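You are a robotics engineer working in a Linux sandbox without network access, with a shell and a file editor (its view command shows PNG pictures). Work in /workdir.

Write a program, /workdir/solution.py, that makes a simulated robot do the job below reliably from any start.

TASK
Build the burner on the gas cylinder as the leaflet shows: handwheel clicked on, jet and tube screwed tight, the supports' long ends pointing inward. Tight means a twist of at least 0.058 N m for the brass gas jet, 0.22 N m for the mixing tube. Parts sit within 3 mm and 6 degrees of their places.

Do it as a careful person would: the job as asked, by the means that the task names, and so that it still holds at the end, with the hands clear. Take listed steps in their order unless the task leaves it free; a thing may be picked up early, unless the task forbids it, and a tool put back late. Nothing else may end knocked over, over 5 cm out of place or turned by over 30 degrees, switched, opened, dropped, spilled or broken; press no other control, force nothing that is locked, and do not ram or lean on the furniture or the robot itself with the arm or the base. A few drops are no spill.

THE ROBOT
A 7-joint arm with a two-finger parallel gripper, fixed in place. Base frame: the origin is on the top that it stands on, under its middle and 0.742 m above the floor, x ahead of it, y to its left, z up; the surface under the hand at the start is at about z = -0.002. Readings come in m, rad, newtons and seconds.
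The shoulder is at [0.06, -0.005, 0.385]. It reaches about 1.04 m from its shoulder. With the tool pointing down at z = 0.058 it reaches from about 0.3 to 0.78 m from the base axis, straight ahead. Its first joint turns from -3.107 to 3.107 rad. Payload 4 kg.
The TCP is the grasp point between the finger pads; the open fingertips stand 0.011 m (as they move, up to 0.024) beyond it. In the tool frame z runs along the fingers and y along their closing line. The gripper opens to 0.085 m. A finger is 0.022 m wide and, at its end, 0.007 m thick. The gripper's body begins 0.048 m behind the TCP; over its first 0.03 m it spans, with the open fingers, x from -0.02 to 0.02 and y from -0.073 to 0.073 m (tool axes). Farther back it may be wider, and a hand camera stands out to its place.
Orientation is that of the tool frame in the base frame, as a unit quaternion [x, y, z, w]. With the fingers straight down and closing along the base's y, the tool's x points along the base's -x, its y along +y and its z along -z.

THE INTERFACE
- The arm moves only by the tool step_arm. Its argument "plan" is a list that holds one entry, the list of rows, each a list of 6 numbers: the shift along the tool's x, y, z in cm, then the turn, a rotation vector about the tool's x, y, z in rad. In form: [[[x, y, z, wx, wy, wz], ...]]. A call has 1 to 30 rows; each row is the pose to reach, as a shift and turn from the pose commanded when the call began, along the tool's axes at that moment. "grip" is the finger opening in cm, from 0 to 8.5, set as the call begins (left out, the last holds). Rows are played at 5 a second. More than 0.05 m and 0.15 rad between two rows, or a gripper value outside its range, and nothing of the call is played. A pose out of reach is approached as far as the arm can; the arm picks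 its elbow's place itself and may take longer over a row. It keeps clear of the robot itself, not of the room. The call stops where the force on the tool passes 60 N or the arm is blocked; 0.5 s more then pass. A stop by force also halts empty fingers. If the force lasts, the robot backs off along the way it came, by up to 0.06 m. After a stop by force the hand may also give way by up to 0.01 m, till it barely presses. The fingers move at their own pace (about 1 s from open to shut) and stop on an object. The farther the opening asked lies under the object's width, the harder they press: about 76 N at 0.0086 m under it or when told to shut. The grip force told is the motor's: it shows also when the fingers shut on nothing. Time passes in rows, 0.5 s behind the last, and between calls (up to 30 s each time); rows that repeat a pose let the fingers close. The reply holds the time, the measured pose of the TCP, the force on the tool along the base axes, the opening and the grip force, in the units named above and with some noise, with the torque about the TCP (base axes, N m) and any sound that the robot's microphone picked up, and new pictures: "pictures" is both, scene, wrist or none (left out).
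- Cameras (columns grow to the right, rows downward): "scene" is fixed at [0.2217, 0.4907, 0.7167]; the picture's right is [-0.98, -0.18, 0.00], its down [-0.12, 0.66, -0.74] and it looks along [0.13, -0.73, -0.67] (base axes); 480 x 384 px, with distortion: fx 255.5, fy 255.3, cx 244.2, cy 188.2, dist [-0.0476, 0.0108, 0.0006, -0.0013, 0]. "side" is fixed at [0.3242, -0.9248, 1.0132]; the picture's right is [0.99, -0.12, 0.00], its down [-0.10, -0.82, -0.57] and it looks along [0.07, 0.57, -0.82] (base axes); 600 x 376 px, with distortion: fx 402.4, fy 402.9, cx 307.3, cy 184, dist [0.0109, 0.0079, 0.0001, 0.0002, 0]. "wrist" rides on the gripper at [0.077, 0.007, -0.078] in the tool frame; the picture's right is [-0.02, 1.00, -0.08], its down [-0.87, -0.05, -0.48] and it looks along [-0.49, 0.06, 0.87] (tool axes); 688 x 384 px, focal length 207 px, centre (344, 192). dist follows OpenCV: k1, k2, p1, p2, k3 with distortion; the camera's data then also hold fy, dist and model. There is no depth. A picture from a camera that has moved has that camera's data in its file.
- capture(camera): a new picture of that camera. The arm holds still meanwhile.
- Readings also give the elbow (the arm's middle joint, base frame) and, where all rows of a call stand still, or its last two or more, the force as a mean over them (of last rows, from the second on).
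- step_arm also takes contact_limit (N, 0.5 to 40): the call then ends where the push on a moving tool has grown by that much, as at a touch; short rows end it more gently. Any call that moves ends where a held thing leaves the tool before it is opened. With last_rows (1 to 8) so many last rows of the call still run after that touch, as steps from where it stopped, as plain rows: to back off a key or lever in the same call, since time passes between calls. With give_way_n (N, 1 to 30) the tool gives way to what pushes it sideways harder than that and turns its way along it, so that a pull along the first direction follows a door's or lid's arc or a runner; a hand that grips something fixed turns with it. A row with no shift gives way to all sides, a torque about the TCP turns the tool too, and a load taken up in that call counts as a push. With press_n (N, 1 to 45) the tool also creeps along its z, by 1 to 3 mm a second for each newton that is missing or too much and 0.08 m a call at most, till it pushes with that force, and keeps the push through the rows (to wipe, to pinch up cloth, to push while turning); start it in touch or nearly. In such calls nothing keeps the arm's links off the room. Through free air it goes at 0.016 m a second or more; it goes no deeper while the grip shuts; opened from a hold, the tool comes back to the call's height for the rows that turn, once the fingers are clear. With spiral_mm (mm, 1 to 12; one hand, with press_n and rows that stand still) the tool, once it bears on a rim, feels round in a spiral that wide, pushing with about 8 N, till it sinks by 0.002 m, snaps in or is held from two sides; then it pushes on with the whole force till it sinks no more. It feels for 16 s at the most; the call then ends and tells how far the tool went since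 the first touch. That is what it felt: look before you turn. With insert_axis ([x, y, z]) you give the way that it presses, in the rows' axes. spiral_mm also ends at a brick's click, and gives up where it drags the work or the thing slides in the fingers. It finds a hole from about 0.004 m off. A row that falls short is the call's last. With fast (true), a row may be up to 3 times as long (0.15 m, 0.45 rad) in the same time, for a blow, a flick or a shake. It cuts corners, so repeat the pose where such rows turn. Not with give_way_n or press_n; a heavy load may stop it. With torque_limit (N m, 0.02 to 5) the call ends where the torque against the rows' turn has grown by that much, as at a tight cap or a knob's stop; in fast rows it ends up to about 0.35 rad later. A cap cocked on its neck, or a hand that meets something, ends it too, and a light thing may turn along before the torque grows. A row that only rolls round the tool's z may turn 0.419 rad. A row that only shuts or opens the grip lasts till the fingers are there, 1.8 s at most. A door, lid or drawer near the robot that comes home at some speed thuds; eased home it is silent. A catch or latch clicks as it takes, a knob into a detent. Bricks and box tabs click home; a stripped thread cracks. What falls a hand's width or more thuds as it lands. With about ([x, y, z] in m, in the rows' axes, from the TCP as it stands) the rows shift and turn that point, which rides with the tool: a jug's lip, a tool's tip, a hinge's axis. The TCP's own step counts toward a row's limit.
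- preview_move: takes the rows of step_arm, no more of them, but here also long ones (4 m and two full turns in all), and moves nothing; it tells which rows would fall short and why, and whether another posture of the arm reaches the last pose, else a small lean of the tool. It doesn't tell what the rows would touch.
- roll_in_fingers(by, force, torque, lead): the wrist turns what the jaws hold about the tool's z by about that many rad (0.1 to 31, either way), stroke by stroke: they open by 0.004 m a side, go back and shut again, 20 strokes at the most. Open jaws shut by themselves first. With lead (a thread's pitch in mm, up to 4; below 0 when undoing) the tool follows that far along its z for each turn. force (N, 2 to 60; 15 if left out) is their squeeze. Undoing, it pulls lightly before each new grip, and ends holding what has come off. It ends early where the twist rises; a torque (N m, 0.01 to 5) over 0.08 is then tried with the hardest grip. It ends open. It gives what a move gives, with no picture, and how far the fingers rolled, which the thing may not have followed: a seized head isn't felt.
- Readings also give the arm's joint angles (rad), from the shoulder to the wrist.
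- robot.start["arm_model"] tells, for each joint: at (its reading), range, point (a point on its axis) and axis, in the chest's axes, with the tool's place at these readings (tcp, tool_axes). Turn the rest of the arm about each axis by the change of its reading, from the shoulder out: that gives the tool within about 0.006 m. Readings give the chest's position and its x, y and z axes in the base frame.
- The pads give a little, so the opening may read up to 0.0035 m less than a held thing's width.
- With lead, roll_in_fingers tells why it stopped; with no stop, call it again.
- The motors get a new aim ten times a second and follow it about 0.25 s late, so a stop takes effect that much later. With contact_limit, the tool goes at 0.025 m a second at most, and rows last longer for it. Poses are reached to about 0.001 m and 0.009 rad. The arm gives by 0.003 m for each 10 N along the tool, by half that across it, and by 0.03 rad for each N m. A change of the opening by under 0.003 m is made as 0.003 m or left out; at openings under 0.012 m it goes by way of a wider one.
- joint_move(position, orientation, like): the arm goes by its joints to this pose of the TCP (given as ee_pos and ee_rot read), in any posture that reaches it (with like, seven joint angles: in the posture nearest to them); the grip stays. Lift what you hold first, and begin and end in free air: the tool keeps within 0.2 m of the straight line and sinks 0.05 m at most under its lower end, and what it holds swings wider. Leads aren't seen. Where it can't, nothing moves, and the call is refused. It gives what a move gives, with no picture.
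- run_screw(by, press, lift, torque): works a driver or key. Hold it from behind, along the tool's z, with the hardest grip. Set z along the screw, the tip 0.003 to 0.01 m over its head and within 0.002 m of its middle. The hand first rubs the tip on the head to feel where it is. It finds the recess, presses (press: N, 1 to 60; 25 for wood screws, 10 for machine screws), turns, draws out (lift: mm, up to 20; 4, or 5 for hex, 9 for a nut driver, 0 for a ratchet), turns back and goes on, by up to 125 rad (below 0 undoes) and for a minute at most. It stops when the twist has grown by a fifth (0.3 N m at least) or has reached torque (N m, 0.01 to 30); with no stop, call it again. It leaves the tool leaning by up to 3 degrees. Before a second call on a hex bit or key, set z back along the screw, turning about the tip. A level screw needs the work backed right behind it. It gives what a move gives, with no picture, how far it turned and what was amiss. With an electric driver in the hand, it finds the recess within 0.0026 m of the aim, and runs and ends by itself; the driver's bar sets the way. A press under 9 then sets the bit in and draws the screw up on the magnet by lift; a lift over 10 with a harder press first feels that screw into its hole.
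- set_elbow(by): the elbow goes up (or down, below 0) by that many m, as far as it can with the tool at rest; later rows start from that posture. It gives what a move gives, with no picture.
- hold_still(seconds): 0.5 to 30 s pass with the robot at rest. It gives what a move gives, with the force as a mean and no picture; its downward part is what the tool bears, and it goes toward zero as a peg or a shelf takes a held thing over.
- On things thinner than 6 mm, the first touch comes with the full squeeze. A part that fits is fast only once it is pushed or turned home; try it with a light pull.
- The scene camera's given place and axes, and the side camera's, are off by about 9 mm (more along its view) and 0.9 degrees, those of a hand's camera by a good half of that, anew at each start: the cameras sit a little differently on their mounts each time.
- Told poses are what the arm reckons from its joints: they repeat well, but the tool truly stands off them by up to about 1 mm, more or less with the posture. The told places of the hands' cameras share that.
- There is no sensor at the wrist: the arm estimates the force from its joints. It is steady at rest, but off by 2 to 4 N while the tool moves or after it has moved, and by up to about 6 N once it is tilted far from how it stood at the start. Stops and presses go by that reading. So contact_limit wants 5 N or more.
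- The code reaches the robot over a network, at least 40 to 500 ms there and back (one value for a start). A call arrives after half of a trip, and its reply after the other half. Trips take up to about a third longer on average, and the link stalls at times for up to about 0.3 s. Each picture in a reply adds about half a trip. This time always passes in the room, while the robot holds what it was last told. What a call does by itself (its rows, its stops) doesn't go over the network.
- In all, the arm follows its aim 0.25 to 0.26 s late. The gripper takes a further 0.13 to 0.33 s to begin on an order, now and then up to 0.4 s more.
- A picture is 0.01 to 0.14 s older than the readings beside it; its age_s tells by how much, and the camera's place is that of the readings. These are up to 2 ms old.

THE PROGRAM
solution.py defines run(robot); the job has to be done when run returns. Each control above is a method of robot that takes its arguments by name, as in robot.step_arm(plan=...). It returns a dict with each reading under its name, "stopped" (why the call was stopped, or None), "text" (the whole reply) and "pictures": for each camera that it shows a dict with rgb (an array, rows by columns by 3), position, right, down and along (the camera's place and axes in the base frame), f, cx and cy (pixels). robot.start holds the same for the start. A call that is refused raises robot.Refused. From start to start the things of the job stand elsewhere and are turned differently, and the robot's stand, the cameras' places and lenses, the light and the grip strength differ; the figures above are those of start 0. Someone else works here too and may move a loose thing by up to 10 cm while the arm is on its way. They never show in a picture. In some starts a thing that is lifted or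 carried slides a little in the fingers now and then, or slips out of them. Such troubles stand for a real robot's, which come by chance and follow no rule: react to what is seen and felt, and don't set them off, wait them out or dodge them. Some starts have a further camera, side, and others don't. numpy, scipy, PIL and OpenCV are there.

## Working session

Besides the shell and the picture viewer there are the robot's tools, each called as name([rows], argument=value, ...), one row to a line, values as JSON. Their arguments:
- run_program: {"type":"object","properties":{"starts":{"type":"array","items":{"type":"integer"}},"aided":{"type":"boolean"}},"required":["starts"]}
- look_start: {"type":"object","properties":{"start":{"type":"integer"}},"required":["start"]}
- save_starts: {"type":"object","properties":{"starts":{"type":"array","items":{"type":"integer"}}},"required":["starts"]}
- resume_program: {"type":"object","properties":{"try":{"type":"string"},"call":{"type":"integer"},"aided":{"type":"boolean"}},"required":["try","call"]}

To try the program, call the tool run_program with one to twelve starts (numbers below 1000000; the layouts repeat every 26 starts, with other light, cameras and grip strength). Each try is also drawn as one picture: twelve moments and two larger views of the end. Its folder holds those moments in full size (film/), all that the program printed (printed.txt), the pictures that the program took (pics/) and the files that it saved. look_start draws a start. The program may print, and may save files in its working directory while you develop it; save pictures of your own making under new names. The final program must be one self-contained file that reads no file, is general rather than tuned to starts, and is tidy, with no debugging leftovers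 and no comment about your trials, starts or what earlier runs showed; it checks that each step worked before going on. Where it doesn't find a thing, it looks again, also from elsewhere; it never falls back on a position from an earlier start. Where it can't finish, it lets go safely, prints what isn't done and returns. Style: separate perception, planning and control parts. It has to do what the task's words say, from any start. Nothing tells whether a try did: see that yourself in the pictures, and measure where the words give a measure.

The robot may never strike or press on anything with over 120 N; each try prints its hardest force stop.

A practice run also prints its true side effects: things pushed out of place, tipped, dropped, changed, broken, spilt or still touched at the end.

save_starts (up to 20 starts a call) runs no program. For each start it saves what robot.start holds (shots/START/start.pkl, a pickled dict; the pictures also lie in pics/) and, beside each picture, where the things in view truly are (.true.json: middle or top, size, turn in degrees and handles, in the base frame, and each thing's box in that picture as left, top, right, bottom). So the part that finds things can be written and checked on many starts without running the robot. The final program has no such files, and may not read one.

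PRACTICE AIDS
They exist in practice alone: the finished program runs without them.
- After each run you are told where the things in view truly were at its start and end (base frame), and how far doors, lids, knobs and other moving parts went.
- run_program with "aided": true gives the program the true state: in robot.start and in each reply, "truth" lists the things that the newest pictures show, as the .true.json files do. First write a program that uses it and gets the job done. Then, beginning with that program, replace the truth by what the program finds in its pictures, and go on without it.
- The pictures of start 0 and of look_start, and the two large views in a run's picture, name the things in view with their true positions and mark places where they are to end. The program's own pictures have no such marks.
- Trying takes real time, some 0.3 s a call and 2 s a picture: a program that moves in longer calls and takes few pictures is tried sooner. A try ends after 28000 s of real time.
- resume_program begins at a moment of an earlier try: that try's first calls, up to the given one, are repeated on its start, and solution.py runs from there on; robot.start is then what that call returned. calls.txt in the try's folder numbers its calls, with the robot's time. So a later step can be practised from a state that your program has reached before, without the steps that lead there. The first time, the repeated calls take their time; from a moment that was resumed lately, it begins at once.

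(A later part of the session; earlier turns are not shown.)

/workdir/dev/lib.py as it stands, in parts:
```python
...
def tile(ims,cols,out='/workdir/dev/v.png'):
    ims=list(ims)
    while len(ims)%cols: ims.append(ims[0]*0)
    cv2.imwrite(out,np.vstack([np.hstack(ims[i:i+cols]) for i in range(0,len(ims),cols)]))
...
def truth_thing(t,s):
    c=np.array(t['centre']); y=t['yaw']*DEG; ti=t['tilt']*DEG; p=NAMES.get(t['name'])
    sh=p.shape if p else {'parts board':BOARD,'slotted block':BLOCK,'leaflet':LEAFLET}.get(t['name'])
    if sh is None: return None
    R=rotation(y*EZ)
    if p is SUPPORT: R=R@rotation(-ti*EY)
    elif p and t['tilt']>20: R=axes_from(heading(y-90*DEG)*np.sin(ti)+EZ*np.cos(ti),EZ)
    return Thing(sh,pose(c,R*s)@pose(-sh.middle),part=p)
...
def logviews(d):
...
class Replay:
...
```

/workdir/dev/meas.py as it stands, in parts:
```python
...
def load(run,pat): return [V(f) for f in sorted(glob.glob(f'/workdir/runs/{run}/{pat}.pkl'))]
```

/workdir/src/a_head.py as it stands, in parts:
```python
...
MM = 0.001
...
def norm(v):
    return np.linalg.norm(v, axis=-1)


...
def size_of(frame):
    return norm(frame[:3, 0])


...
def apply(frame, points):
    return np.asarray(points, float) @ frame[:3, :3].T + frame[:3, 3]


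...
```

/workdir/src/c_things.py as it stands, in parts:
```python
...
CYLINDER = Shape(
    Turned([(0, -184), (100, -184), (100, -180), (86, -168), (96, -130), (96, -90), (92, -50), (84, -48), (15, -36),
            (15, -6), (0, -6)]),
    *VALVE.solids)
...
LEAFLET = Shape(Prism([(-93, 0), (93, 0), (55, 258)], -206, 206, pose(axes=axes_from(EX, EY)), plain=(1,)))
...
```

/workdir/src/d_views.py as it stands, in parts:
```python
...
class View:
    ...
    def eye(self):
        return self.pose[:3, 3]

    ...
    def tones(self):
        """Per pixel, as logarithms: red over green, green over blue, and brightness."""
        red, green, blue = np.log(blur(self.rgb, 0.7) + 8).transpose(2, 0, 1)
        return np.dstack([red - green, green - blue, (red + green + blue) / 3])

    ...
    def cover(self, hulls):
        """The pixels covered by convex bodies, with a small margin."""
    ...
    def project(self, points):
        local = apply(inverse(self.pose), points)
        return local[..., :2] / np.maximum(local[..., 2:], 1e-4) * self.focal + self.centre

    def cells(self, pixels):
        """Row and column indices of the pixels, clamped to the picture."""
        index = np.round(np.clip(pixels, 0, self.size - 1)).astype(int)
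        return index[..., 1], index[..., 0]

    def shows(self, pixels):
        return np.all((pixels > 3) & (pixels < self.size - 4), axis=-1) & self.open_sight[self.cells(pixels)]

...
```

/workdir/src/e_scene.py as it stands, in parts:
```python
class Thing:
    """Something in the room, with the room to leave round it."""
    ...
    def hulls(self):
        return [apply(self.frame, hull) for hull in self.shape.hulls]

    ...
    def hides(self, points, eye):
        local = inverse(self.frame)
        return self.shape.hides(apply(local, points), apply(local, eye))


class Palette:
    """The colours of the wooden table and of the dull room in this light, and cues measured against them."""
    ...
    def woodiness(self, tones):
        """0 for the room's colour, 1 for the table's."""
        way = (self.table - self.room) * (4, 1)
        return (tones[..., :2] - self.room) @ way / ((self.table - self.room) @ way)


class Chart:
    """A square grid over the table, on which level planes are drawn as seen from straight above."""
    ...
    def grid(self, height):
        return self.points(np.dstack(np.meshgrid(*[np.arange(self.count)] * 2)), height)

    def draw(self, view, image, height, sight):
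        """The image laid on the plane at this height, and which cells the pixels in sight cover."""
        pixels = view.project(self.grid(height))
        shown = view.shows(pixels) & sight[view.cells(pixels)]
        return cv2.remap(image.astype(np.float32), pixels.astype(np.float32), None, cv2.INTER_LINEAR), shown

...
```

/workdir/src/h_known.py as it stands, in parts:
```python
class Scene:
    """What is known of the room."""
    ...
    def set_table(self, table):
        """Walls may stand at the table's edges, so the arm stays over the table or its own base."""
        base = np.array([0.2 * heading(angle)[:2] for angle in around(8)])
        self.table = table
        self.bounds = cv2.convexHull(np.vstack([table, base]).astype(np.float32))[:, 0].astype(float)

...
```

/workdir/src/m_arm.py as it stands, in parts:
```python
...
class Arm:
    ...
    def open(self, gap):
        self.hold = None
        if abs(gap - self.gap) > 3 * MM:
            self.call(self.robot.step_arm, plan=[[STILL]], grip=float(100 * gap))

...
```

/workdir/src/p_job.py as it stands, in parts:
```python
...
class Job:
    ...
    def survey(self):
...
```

```bash
cd /workdir && cat dev/build.sh dev/hook.py dev/lib.py dev/y0.py dev/t8.py
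```

```text
#!/bin/bash
# build.sh [extra.py ...]: no argument = final program
cd /workdir
if [ $# -eq 0 ]; then cat src/*.py > solution.py; else
( cat src/*.py; echo; sed -n '/^NAMES=/,/return Thing(sh/p' dev/lib.py; for f in "$@"; do cat dev/$f; done; cat dev/hook.py ) > solution.py; fi
python -m py_compile solution.py && wc -l solution.py


# ---- dev hook ----
import pickle as _pk, time as _time, traceback as _tb
np.set_printoptions(precision=3,suppress=True,linewidth=200)
LOG=[]; TRUTH={}
class Rec:
    def __init__(s,r):
        s._r=r; s.start=r.start; s.Refused=r.Refused; LOG.append(('start',{},s._pack(r.start))); s.t=0
    def _pack(s,o):
        o=dict(o); o['pictures']={k:dict(v,rgb=cv2.imencode('.png',np.asarray(v['rgb']))[1]) for k,v in (o.get('pictures') or {}).items() if k=='wrist'}; return o
    def __getattr__(s,n):
        def f(**k):
            try: o=getattr(s._r,n)(**k)
            except s.Refused as e:
                LOG.append((n,k,str(e))); print('  #%d REFUSED'%(len(LOG)-1),n,str(e)[:200]); raise
            LOG.append((n,k,s._pack(o))); s.t=o.get('time') or s.t
            if n=='capture':
                for nm in {t['name'] for t in o.get('truth') or []}: TRUTH[nm]=[t for t in o['truth'] if t['name']==nm]
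            ex=[l for l in o['text'].split('\n') if l.split(':')[0] not in ('time','ee_pos','ee_rot','contact_force','mean force','torque','finger_gap','finger_force','joint angles','elbow','chest position','chest axes',"joints allow a turn about the tool's z of")]
            if ex and n!='capture': print('  #%d t%.0f'%(len(LOG)-1,s.t),n,' | '.join(ex)[:130],o.get('contact_force'))
            return o
        return f
_run=run
def run(robot):
    global ROBOT
    ROBOT=Rec(robot); t=_time.process_time()
    try: _run(ROBOT)
    except Exception: print(_tb.format_exc()[-1500:])
    print('calls',len(LOG),'sim',ROBOT.t,'cpu %.0f'%(_time.process_time()-t))
    _pk.dump(LOG,open('log.pkl','wb'))
import glob,pickle,sys,time,os
for _f in sorted(glob.glob('/workdir/src/*.py')): exec(compile(open(_f).read(),_f,'exec'))
np.set_printoptions(precision=3,suppress=True,linewidth=200)
def loadrun(d,pat='*',cam=None):
    ws=[pickle.load(open(f,'rb')) for f in sorted(glob.glob(f'{d}/{pat}.pkl'))]
    if cam is None: T=ws[0]['T']; cam=Camera({'ee_pos':T[:3,3],'ee_rot':Rotation.from_matrix(T[:3,:3]).as_quat()},ws[0])
    tr={}
    for w in ws:
        for t in w.get('truth') or []: tr[(t['name'],round(t['centre'][0],2) if 'support' in t['name'] else 0,round(t['centre'][1],2) if 'support' in t['name'] else 0)]=t
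    return cam,[View(w,cam,w['gap'] or .085) for w in ws],list(tr.values())
def tile(ims,cols,out='/workdir/dev/v.png'):
    ims=list(ims)
    while len(ims)%cols: ims.append(ims[0]*0)
    cv2.imwrite(out,np.vstack([np.hstack(ims[i:i+cols]) for i in range(0,len(ims),cols)]))
def overlay(v,items,size=(480,400),pad=8,label='',mask=False,whole=False):
    P=[v.outline(s,f,2.0)[1] for s,f in items]; A=np.clip(np.vstack(P),0,v.size)
    lo,hi=(np.zeros(2),v.size) if whole else (A.min(0)-pad,A.max(0)+pad); z=min(size/(hi-lo)); c=(lo+hi)/2
    M=np.array([[z,0,size[0]/2-z*c[0]],[0,z,size[1]/2-z*c[1]]])
    src=v.rgb[:,:,::-1].copy()
    if mask: src[~v.open_sight,0]=120
    im=cv2.warpAffine(src,M,size,flags=cv2.INTER_CUBIC); im=(255*(im/255.)**0.8).astype(np.uint8)
    for pts,col in zip(P,[(255,0,255),(0,255,0),(255,255,0),(0,0,255)]*5):
        for p in np.clip(pts@M[:,:2].T+M[:,2],-9,9999): cv2.circle(im,tuple(np.round(p).astype(int)),1 if z>1.5 else 0,col,-1)
    cv2.putText(im,label,(3,14),0,0.5,(0,255,255),1); return im
NAMES={'red handwheel':WHEEL,'brass gas jet':JET,'wind shield':SHIELD,'mixing tube':TUBE,'brass burner head':HEAD,'black burner cap':CAP,'pan support':SUPPORT}
def truth_thing(t,s):
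    c=np.array(t['centre']); y=t['yaw']*DEG; ti=t['tilt']*DEG; p=NAMES.get(t['name'])
    sh=p.shape if p else {'parts board':BOARD,'slotted block':BLOCK,'leaflet':LEAFLET}.get(t['name'])
    if sh is None: return None
    R=rotation(y*EZ)
    if p is SUPPORT: R=R@rotation(-ti*EY)
    elif p and t['tilt']>20: R=axes_from(heading(y-90*DEG)*np.sin(ti)+EZ*np.cos(ti),EZ)
    return Thing(sh,pose(c,R*s)@pose(-sh.middle),part=p)
def loadlog(d):
    L=pickle.load(open(f'/workdir/runs/{d}/log.pkl','rb'))
    for n,k,o in L:
        if isinstance(o,dict):
            for p in o['pictures'].values(): p['rgb']=cv2.imdecode(p['rgb'],1)
    return L
def logviews(d):
    "camera, {call number: view}, truth by name"
    L=loadlog(d); cam=Camera(L[0][2],L[1][2]['pictures']['wrist']); gap=L[0][2]['finger_gap']; V={}; T={}
    for i,(n,k,o) in enumerate(L):
        if not isinstance(o,dict): continue
        if n=='capture':
            V[i]=View(o['pictures']['wrist'],cam,min(gap,.085)); V[i].truth=o.get('truth') or []
            for nm in {t['name'] for t in V[i].truth}:
                ts=[t for t in V[i].truth if t['name']==nm]
                if len(ts)>=len(T.get(nm,[])): T[nm]=ts
        else: gap=o['finger_gap']
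    return cam,V,T
class Replay:
    class Refused(Exception): pass
    def __init__(s,d,strict=True): s.L=loadlog(d); s.i=0; s.start=s.L[0][2]; s.t=0
    def __getattr__(s,n):
        def f(**k):
            s.i+=1; m,kk,o=s.L[s.i]
            assert m==n,('replay diverged',s.i,m,n)
            if isinstance(o,str): raise s.Refused(o)
            s.t=o.get('time') or s.t
            return o
        return f


def run(robot):
    j=Job(robot); j.survey(); sc=j.scene; s=size_of(sc.valve)
    print('valve',sc.valve[:3,3],s,'level',sc.level/MM,'true',[TRUTH[n][0]['foot_top_z'][0]/MM for n in ('wind shield','black burner cap','brass burner head','slotted block') if n in TRUTH],'scale',TRUTH['slotted block'][0]['size'][1]/.164,'t',robot.t,len(LOG))
    ths=[x for x in (truth_thing(t,s) for n,ts in TRUTH.items() for t in ts if n!='leaflet') if x]
    sc.things+=ths; sc.floor=sc.level; sc.headroom=.14
    for th in sorted(ths,key=lambda t:azimuth(t.middle)):
        if th.part is SUPPORT or th.shape is BOARD: continue
        n=len(LOG); vs=j.views_of(th.middle+EZ*.04*(th.shape is BLOCK),.14+th.shape.reach*(1 if th.part else 1.1),28*DEG,2,30*DEG)
        print('close',th.part.name if th.part else 'block',[i for i in range(n,len(LOG)) if LOG[i][0]=='capture'],robot.t)
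from lib import *
kin=Kinematics(pickle.load(open('../shots/0/start.pkl','rb')))
print(len(hand_points(30)[0]))
for d in sorted(glob.glob('../runs/00[78]_start*')):
    if len(sys.argv)>1 and d[-2:] not in sys.argv[1:]: continue
    cam,vs,tr=loadrun(d); _,val,_,_=pickle.load(open('/tmp/sd%s.pk'%d[-2:],'rb')); _,_,lf,tab=pickle.load(open('/tmp/sc%s.pk'%d[-2:],'rb'))
    s=size_of(val); sc=Scene(); sc.set_table(tab); sc.level=sc.floor=[t for t in tr if t['name'] in('wind shield','black burner cap','brass burner head')][0]['foot_top_z'][0]-.0005; sc.headroom=.14
    sc.things+=[Thing(CYLINDER,val),Thing(LEAFLET,lf,.01)]+[x for x in (truth_thing(t,s) for t in tr if t['name']!='leaflet') if x]
    pl=Planner(kin,sc); print('==',d[-2:],val[:3,3],round((val[2,3]-.184*s-sc.level)/MM,1))
    goals={WHEEL:[SPINDLE@pose(96.7*MM*EZ)],JET:[pose(18.2*MM*EZ)],SHIELD:[pose()],TUBE:[pose(9.4*MM*EZ)],HEAD:[pose(42.1*MM*EZ)],CAP:[pose(63.7*MM*EZ)],SUPPORT:[p@pose(-14.6*MM*EZ) for p in POSTS]}
    for part,gs in goals.items():
        for th,g in zip(sorted([x for x in sc.things if x.part is part],key=lambda x:norm(x.middle)),gs):
            t=time.time(); g=val@g; tf=pl.transfer(th,g,True); kind='direct'
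            if tf is None: tf=pl.detour(th,g); kind='DETOUR'
            if tf is None: print('  ',part.name,'NONE',th.middle,round(time.time()-t,1))
            else:
                T=[b.frame@inverse(tf.hold.frame) for b in (tf.pick,tf.place)]; t1=time.time(); sc.things.remove(th)
                try: n=len(pl.route(tf.pick.loaded,tf.place.loaded,width_of(tf.hold),tf.hold))
                except Setback: n='NOROUTE'
                print('  ',part.name[:9].ljust(9),kind,'r%.2f'%norm(th.middle[:2]),'cost %.1f %.1f'%(tf.pick.cost,tf.place.cost),'tilts',[round(angle_between(x[:3,2],-EZ)/DEG) for x in T],'grip',part.grips.index(tf.hold.grip),'t %.1f %.1f'%(t1-t,time.time()-t1),'route',n); sc.things.append(th)
            th.frame=g@pose(-EZ*{JET:.0029,TUBE:.0062}.get(part,0))
```

View /workdir/start0/pics/000_wrist.png

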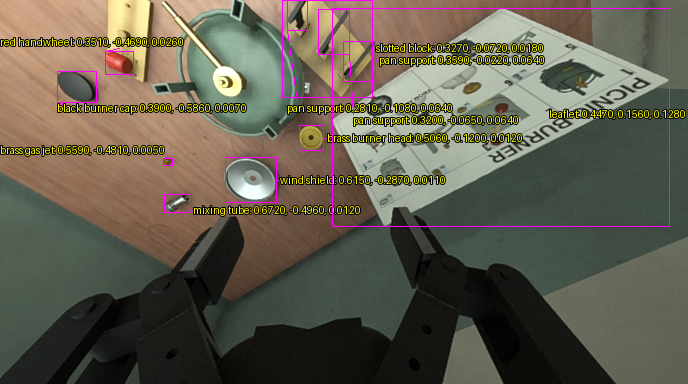

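```bash
cd /workdir && cat runs/018_start56/printed.txt | head -40; ls runs/018_start56; cd dev; python -c "
from lib import *
cam,V,T=logviews('018_start56')
for n,ts in T.items():
    for t in ts: print(t)
"; (time python t8.py > /tmp/t8.out) 2>&1 | tail -3; grep -E "NONE|NOROUTE|==" /tmp/t8.out
```

```text
valve [ 0.446 -0.119  0.173] 0.9675991556236202 level -5.171815518096756 true [-5.0, -5.0, -5.0, -5.0] scale 0.9695121951219512 t 63.3 32
close gas jet [33, 35] 72.7
close handwheel [37, 39] 77.2
close mixing tube [42, 44] 85.6
close burner head [47, 50] 98.7
close burner cap [54, 56] 110.7
close wind shield [59, 61] 117.8
close block [64, 66] 126.1
calls 67 sim 126.1 cpu 23
calls.txt
film
film.png
log.pkl
pics
printed.txt
solution.py
{'name': 'brass burner head', 'centre': [0.486, -0.259, 0.008], 'size': [0.054, 0.054, 0.026], 'yaw': -165.0, 'tilt': 0, 'foot_top_z': [-0.005, 0.021]}
{'name': 'mixing tube', 'centre': [0.283, -0.2, 0.008], 'size': [0.03, 0.028, 0.051], 'yaw': -34.0, 'tilt': 94, 'foot_top_z': [-0.008, 0.024]}
{'name': 'brass gas jet', 'centre': [0.406, -0.408, 0.002], 'size': [0.014, 0.013, 0.017], 'yaw': -2.0, 'tilt': 90, 'foot_top_z': [-0.005, 0.008]}
{'name': 'leaflet', 'centre': [0.355, 0.254, 0.123], 'size': [0.405, 0.186, 0.256], 'yaw': -30.0, 'tilt': 0, 'foot_top_z': [-0.005, 0.251]}
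{'name': 'slotted block', 'centre': [0.328, 0.033, 0.014], 'size': [0.098, 0.159, 0.037], 'yaw': -35.0, 'tilt': 0, 'foot_top_z': [-0.005, 0.033]}
{'name': 'black burner cap', 'centre': [0.99, -0.122, 0.003], 'size': [0.054, 0.054, 0.016], 'yaw': -13.0, 'tilt': 0, 'foot_top_z': [-0.005, 0.011]}
{'name': 'red handwheel', 'centre': [0.446, -0.391, 0.022], 'size': [0.032, 0.03, 0.023], 'yaw': 117.0, 'tilt': 90, 'foot_top_z': [0.006, 0.037]}
{'name': 'pan support', 'centre': [0.288, -0.008, 0.059], 'size': [0.069, 0.006, 0.103], 'yaw': -35.0, 'tilt': 3, 'foot_top_z': [0.006, 0.113]}
{'name': 'pan support', 'centre': [0.32, 0.038, 0.059], 'size': [0.069, 0.006, 0.103], 'yaw': -35.0, 'tilt': 3, 'foot_top_z': [0.006, 0.113]}
{'name': 'pan support', 'centre': [0.352, 0.084, 0.059], 'size': [0.069, 0.006, 0.103], 'yaw': -35.0, 'tilt': 3, 'foot_top_z': [0.006, 0.113]}
{'name': 'wind shield', 'centre': [0.652, 0.013, 0.007], 'size': [0.122, 0.122, 0.024], 'yaw': -122.0, 'tilt': 0, 'foot_top_z': [-0.005, 0.019]}
{'name': 'parts board', 'centre': [0.437, -0.341, 0.007], 'size': [0.14, 0.06, 0.024], 'yaw': -66.0, 'tilt': 0, 'foot_top_z': [-0.005, 0.019]}
real	8m33.026s
user	8m33.089s
sys	0m0.056s
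== 27 [0.514 0.161 0.177] 1.0
== 28 [ 0.311 -0.41   0.179] 1.2
== 29 [0.236 0.298 0.182] 0.1
== 30 [ 0.446 -0.118  0.173] 0.5
== 31 [ 0.432 -0.337  0.183] 1.0
   gas jet NONE [ 0.744 -0.463  0.001] 16.9
   mixing tube NONE [ 0.566 -0.308  0.008] 60.2
== 32 [0.381 0.278 0.171] 2.4
== 33 [ 0.336 -0.426  0.169] 1.0
== 34 [0.318 0.148 0.188] 0.6
== 35 [ 0.376 -0.12   0.181] 1.1
== 36 [ 0.295 -0.374  0.176] 0.1
== 37 [ 0.484 -0.111  0.174] -0.3
   mixing tu direct r0.39 cost 3.2 0.9 tilts [58, 36] grip 0 t 1.1 0.2 route NOROUTE
== 38 [0.504 0.19  0.175] 0.6
== 39 [0.273 0.418 0.187] 0.7
   mixing tu direct r0.53 cost 1.4 2.0 tilts [40, 54] grip 0 t 1.3 0.9 route NOROUTE
== 40 [0.302 0.237 0.183] 1.8
   gas jet NONE [0.303 0.35  0.002] 64.1
== 41 [ 0.543 -0.214  0.173] 0.0
   gas jet NONE [ 0.721 -0.5   -0.002] 18.7
== 42 [ 0.313 -0.386  0.182] 1.5
== 43 [0.408 0.131 0.17 ] 0.6
== 44 [ 0.417 -0.208  0.177] 1.0
   gas jet NONE [ 0.357 -0.117  0.001] 64.8
== 45 [0.153 0.499 0.172] 2.2
== 46 [ 0.542 -0.031  0.179] 1.3
== 47 [0.308 0.123 0.175] 0.8
== 48 [ 0.355 -0.328  0.18 ] 1.1
== 49 [ 0.321 -0.408  0.177] 0.9
== 50 [ 0.475 -0.265  0.186] 1.6
```

```bash
cd /workdir/dev && cat > t14.py <<'E'
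from lib import *
for d in sys.argv[1:]:
    r=Replay(d); j=Job(r); j.survey(); sc=j.scene
    pickle.dump(dict(mount=j.arm.camera.mount,valve=sc.valve,level=sc.level,table=sc.table,leaflet=sc.things[2].frame,pal=(sc.palette.room,sc.palette.table),n=r.i),open(f'/tmp/sv_{d}.pk','wb'))
    print(d,r.i,sc.palette.room,sc.palette.table)
E
cat >> lib.py <<'E'
def loadsurvey(d):
    "scene after survey, views by call, truth"
    cam,V,T=logviews(d); S=pickle.load(open(f'/tmp/sv_{d}.pk','rb')); cam.mount=S['mount']
    sc=Scene(); sc.set_table(S['table']); sc.valve=S['valve']; sc.level=S['level']; ks=sorted(V)
    sc.palette=Palette([V[k] for k in ks[1:5]]); sc.things+=[Thing(CYLINDER,sc.valve),Thing(LEAFLET,S['leaflet'],.01)]
    return sc,V,T
E
(python t14.py 018_start5{6,7,8,9} 018_start6{0,1} & python t14.py 018_start6{2,3,4,5,6,7}; wait) 2>&1 | tail -14
python - <<'E'
import json,glob
for s in range(26):
    o={}
    for f in glob.glob(f'/workdir/shots/{s}/pics/*.true.json')+glob.glob(f'/workdir/shots/{s}/*.true.json'):
        J=json.load(open(f)); J=J if isinstance(J,list) else J.get('things',J)
        for t in J:
            if t['name'] in('brass gas jet','mixing tube','red handwheel','brass burner head','black burner cap','wind shield'): o[t['name'].split()[-1][:5]]=(round(t['centre'][2]*1000),t['tilt'])
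    print(s,dict(sorted(o.items())))
E
```

```text
018_start62 31 [0.054 0.114] [0.314 0.468]
018_start63 30 [0.042 0.081] [0.338 0.092]
018_start64 31 [0.033 0.054] [0.282 0.199]
018_start65 36 [-0.013  0.085] [0.23  0.328]
018_start66 30 [-0.055  0.082] [0.12  0.418]
018_start67 30 [0.1   0.173] [0.412 0.227]
018_start56 31 [-0.032  0.059] [0.252 0.431]
018_start57 31 [-0.006  0.107] [0.191 0.305]
018_start58 30 [-0.001  0.109] [0.263 0.227]
018_start59 31 [-0.034  0.103] [0.23  0.558]
018_start60 31 [-0.037  0.162] [0.283 0.452]
018_start61 31 [0.106 0.112] [0.372 0.298]
0 {'cap': (7, 0), 'handw': (26, 90), 'head': (12, 0), 'jet': (5, 90), 'shiel': (11, 0), 'tube': (12, 94)}
1 {'cap': (7, 0), 'handw': (25, 90), 'head': (12, 0), 'jet': (6, 90), 'shiel': (11, 0), 'tube': (12, 94)}
2 {'cap': (0, 0), 'handw': (19, 90), 'head': (6, 0), 'jet': (-1, 90), 'shiel': (5, 0), 'tube': (6, 94)}
3 {'cap': (1, 0), 'handw': (21, 90), 'head': (7, 0), 'jet': (0, 90), 'shiel': (6, 0), 'tube': (7, 94)}
4 {'cap': (3, 0), 'handw': (22, 90), 'head': (8, 0), 'jet': (2, 90), 'shiel': (7, 0), 'tube': (8, 94)}
5 {'cap': (2, 0), 'handw': (22, 90), 'head': (8, 0), 'jet': (1, 90), 'shiel': (7, 0), 'tube': (8, 94)}
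6 {'cap': (0, 0), 'handw': (19, 90), 'head': (6, 0), 'jet': (-1, 90), 'shiel': (5, 0), 'tube': (5, 94)}
7 {'cap': (0, 0), 'handw': (18, 90), 'head': (5, 0), 'jet': (-1, 90), 'shiel': (4, 0), 'tube': (5, 94)}
8 {'cap': (7, 0), 'handw': (27, 91), 'head': (13, 0), 'jet': (6, 90), 'shiel': (12, 0), 'tube': (13, 94)}
9 {'cap': (4, 0), 'handw': (24, 90), 'head': (10, 0), 'jet': (3, 90), 'shiel': (9, 0), 'tube': (10, 94)}
10 {'cap': (6, 0), 'handw': (25, 91), 'head': (11, 0), 'jet': (5, 90), 'shiel': (10, 0), 'tube': (11, 94)}
11 {'cap': (3, 0), 'handw': (21, 91), 'head': (8, 0), 'jet': (1, 90), 'shiel': (7, 0), 'tube': (8, 94)}
12 {'cap': (7, 0), 'handw': (25, 90), 'head': (12, 0), 'shiel': (11, 0), 'tube': (23, 94)}
13 {'cap': (5, 0), 'handw': (25, 92), 'head': (11, 0), 'jet': (4, 90), 'shiel': (10, 0), 'tube': (11, 94)}
14 {'cap': (3, 0), 'handw': (23, 90), 'head': (9, 0), 'jet': (2, 90), 'shiel': (8, 0), 'tube': (9, 94)}
15 {'cap': (0, 0), 'handw': (18, 90), 'head': (5, 0), 'jet': (-2, 90), 'shiel': (4, 0), 'tube': (5, 94)}
16 {'cap': (6, 0), 'handw': (25, 90), 'head': (11, 0), 'jet': (4, 90), 'shiel': (10, 0), 'tube': (11, 94)}
17 {'cap': (-1, 0), 'handw': (17, 90), 'head': (4, 0), 'jet': (-2, 90), 'shiel': (3, 0), 'tube': (4, 94)}
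18 {'cap': (3, 0), 'handw': (22, 90), 'head': (8, 0), 'jet': (1, 90), 'shiel': (7, 0), 'tube': (8, 94)}
19 {'cap': (1, 0), 'handw': (19, 90), 'head': (6, 0), 'jet': (-1, 90), 'shiel': (5, 0), 'tube': (6, 94)}
20 {'cap': (6, 0), 'handw': (25, 90), 'head': (11, 0), 'jet': (5, 90), 'shiel': (10, 0), 'tube': (11, 94)}
21 {'cap': (3, 0), 'handw': (21, 90), 'head': (8, 0), 'jet': (1, 90), 'shiel': (7, 0), 'tube': (8, 94)}
22 {'cap': (-1, 0), 'handw': (18, 90), 'head': (4, 0), 'jet': (-3, 90), 'shiel': (3, 0), 'tube': (4, 94)}
23 {'cap': (0, 0), 'handw': (19, 90), 'head': (5, 0), 'jet': (-2, 90), 'shiel': (4, 0), 'tube': (5, 94)}
24 {'cap': (7, 0), 'handw': (26, 90), 'head': (12, 0), 'jet': (5, 90), 'shiel': (11, 0), 'tube': (24, 95)}
25 {'cap': (6, 0), 'handw': (24, 90), 'head': (11, 0), 'jet': (5, 90), 'shiel': (10, 0), 'tube': (11, 94)}
```

```bash
cd /workdir/dev && cat > t15.py <<'E'
from lib import *
ims=[]
for s in range(56,68):
    sc,V,T=loadsurvey(f'018_start{s}'); ks=sorted(V)[1:11]; k=size_of(sc.valve)
    jet=truth_thing(V[ks[-1]].truth and [t for kk in ks for t in V[kk].truth if t['name']=='brass gas jet'][-1],k)
    vs=[V[i] for i in ks if V[i].shows(V[i].project(jet.middle)) and not sc.hides(jet.middle,V[i].eye)]
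    vs.sort(key=lambda v:norm(v.eye-jet.middle)); print(s,len(vs),[round(norm(v.eye-jet.middle),2) for v in vs])
    for v in (vs+vs+vs)[:3]:
        c=v.project(jet.middle); M=np.array([[4,0,80-4*c[0]],[0,4,70-4*c[1]]]); im=cv2.warpAffine(v.rgb[:,:,::-1].copy(),M,(160,140),flags=cv2.INTER_NEAREST); cv2.putText(im,str(s),(2,12),0,.4,(0,255,255)); ims.append(im)
tile(ims,9)
E
python t15.py
```

```text
56 8 [np.float64(0.48), np.float64(0.53), np.float64(0.6), np.float64(0.6), np.float64(0.62), np.float64(0.66), np.float64(0.74), np.float64(0.84)]
57 8 [np.float64(0.49), np.float64(0.51), np.float64(0.57), np.float64(0.61), np.float64(0.62), np.float64(0.72), np.float64(0.74), np.float64(0.88)]
58 4 [np.float64(0.46), np.float64(0.48), np.float64(0.52), np.float64(0.85)]
59 8 [np.float64(0.47), np.float64(0.49), np.float64(0.5), np.float64(0.51), np.float64(0.53), np.float64(0.54), np.float64(0.57), np.float64(0.58)]
60 7 [np.float64(0.46), np.float64(0.49), np.float64(0.58), np.float64(0.59), np.float64(0.61), np.float64(0.64), np.float64(0.65)]
61 7 [np.float64(0.47), np.float64(0.48), np.float64(0.48), np.float64(0.51), np.float64(0.55), np.float64(0.59), np.float64(0.67)]
62 8 [np.float64(0.45), np.float64(0.49), np.float64(0.51), np.float64(0.51), np.float64(0.52), np.float64(0.52), np.float64(0.53), np.float64(0.69)]
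63 6 [np.float64(0.49), np.float64(0.5), np.float64(0.55), np.float64(0.56), np.float64(0.59), np.float64(0.63)]
64 6 [np.float64(0.46), np.float64(0.59), np.float64(0.68), np.float64(0.77), np.float64(0.79), np.float64(0.83)]
65 7 [np.float64(0.44), np.float64(0.5), np.float64(0.53), np.float64(0.53), np.float64(0.53), np.float64(0.55), np.float64(0.55)]
66 9 [np.float64(0.45), np.float64(0.46), np.float64(0.48), np.float64(0.54), np.float64(0.57), np.float64(0.59), np.float64(0.61), np.float64(0.64), np.float64(0.65)]
67 7 [np.float64(0.5), np.float64(0.56), np.float64(0.65), np.float64(0.73), np.float64(0.73), np.float64(0.77), np.float64(0.87)]
```

View /workdir/dev/v.png

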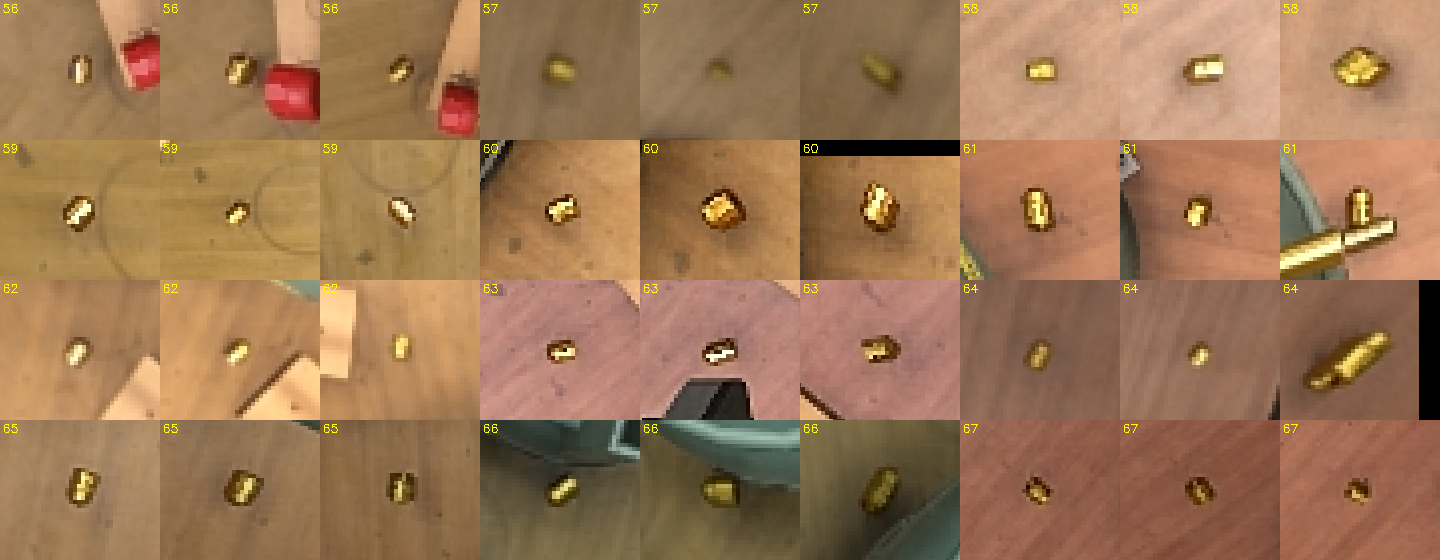

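```bash
cd /workdir/dev && cat > t15.py <<'E'
from lib import *
ims=[]
for s in range(56,68):
    sc,V,T=loadsurvey(f'018_start{s}'); ks=sorted(V)[1:11]; k=size_of(sc.valve)
    ch=Chart(sc.valve[:3,3],.45,.0025); tot=cnt=0
    for i in ks:
        v=V[i]; sight=~v.cover([h for t in sc.things[1:] for h in t.hulls()])
        im,sh=ch.draw(v,v.rgb,sc.level+.012,sight); w=sh*(v.eye[2]/norm(ch.grid(0)-v.eye)**2)**3; tot=tot+im*w[...,None]; cnt=cnt+w
    im=(tot/np.maximum(cnt,1e-9)[...,None]).astype(np.uint8)[:,:,::-1].copy(); cv2.putText(im,str(s),(2,12),0,.4,(0,255,255)); ims.append(im)
    b=truth_thing(T['slotted block'][0],k); P=apply(b.frame,np.array([[-35,y,13.4] for y in (-60,-30,0,30,60)])*MM)
    tt=np.median([t for i in ks for t in V[i].tones[V[i].cells(V[i].project(P))][V[i].shows(V[i].project(P))]],axis=0)
    Ls=[np.median(V[i].tones[...,2][(sc.palette.woodiness(V[i].tones)>.6)&V[i].open_sight]) for i in ks]
    print(s,'pale-room',tt[:2]-sc.palette.room,'table-room',sc.palette.table-sc.palette.room,'L',round(tt[2]-np.median(Ls),2),np.round(np.array(Ls),2))
tile(ims,4)
E
python t15.py
```

```text
56 pale-room [0.322 0.28 ] table-room [0.282 0.372] L 0.3 [4.61 4.39 4.59 4.4  4.5  4.44 4.47 4.43 4.65 4.53]
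57 pale-room [0.193 0.243] table-room [0.198 0.198] L 0.15 [4.79 4.74 4.8  4.79 4.78 4.73 4.68 4.77 4.88 4.89]
58 pale-room [0.225 0.216] table-room [0.265 0.118] L 0.13 [4.97 4.87 4.99 4.98 4.93 4.92 5.02 5.06 5.   5.1 ]
59 pale-room [0.288 0.403] table-room [0.264 0.455] L 0.28 [4.81 4.89 4.81 4.85 4.83 4.66 4.81 4.9  5.   4.88]
60 pale-room [0.319 0.278] table-room [0.32 0.29] L 0.16 [4.88 4.98 4.96 4.95 5.12 5.12 5.12 4.97 4.87 4.77]
61 pale-room [0.215 0.314] table-room [0.266 0.186] L 0.04 [4.85 5.02 5.01 5.05 4.92 4.83 4.88 4.97 5.02 5.01]
62 pale-room [0.237 0.285] table-room [0.262 0.353] L 0.14 [4.89 4.76 4.73 4.82 4.76 4.76 4.67 4.84 4.79 4.79]
63 pale-room [0.22  0.378] table-room [0.294 0.011] L -0.05 [4.81 4.91 5.02 4.97 4.84 4.78 4.77 4.8  4.96 4.96]
64 pale-room [0.195 0.329] table-room [0.249 0.145] L 0.32 [4.9  4.79 4.79 4.89 4.62 4.55 4.65 4.75 4.81 4.64]
65 pale-room [0.07  0.173] table-room [0.242 0.243] L 0.44 [4.77 5.   4.87 4.86 4.73 4.69 4.7  5.01 4.81 4.93]
66 pale-room [0.236 0.379] table-room [0.178 0.337] L 0.23 [4.76 4.82 4.74 4.76 4.55 4.63 4.76 4.71 4.62 4.5 ]
67 pale-room [0.216 0.226] table-room [0.313 0.054] L 0.19 [4.68 4.55 4.66 4.6  4.47 4.47 4.45 4.5  4.62 4.75]
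```

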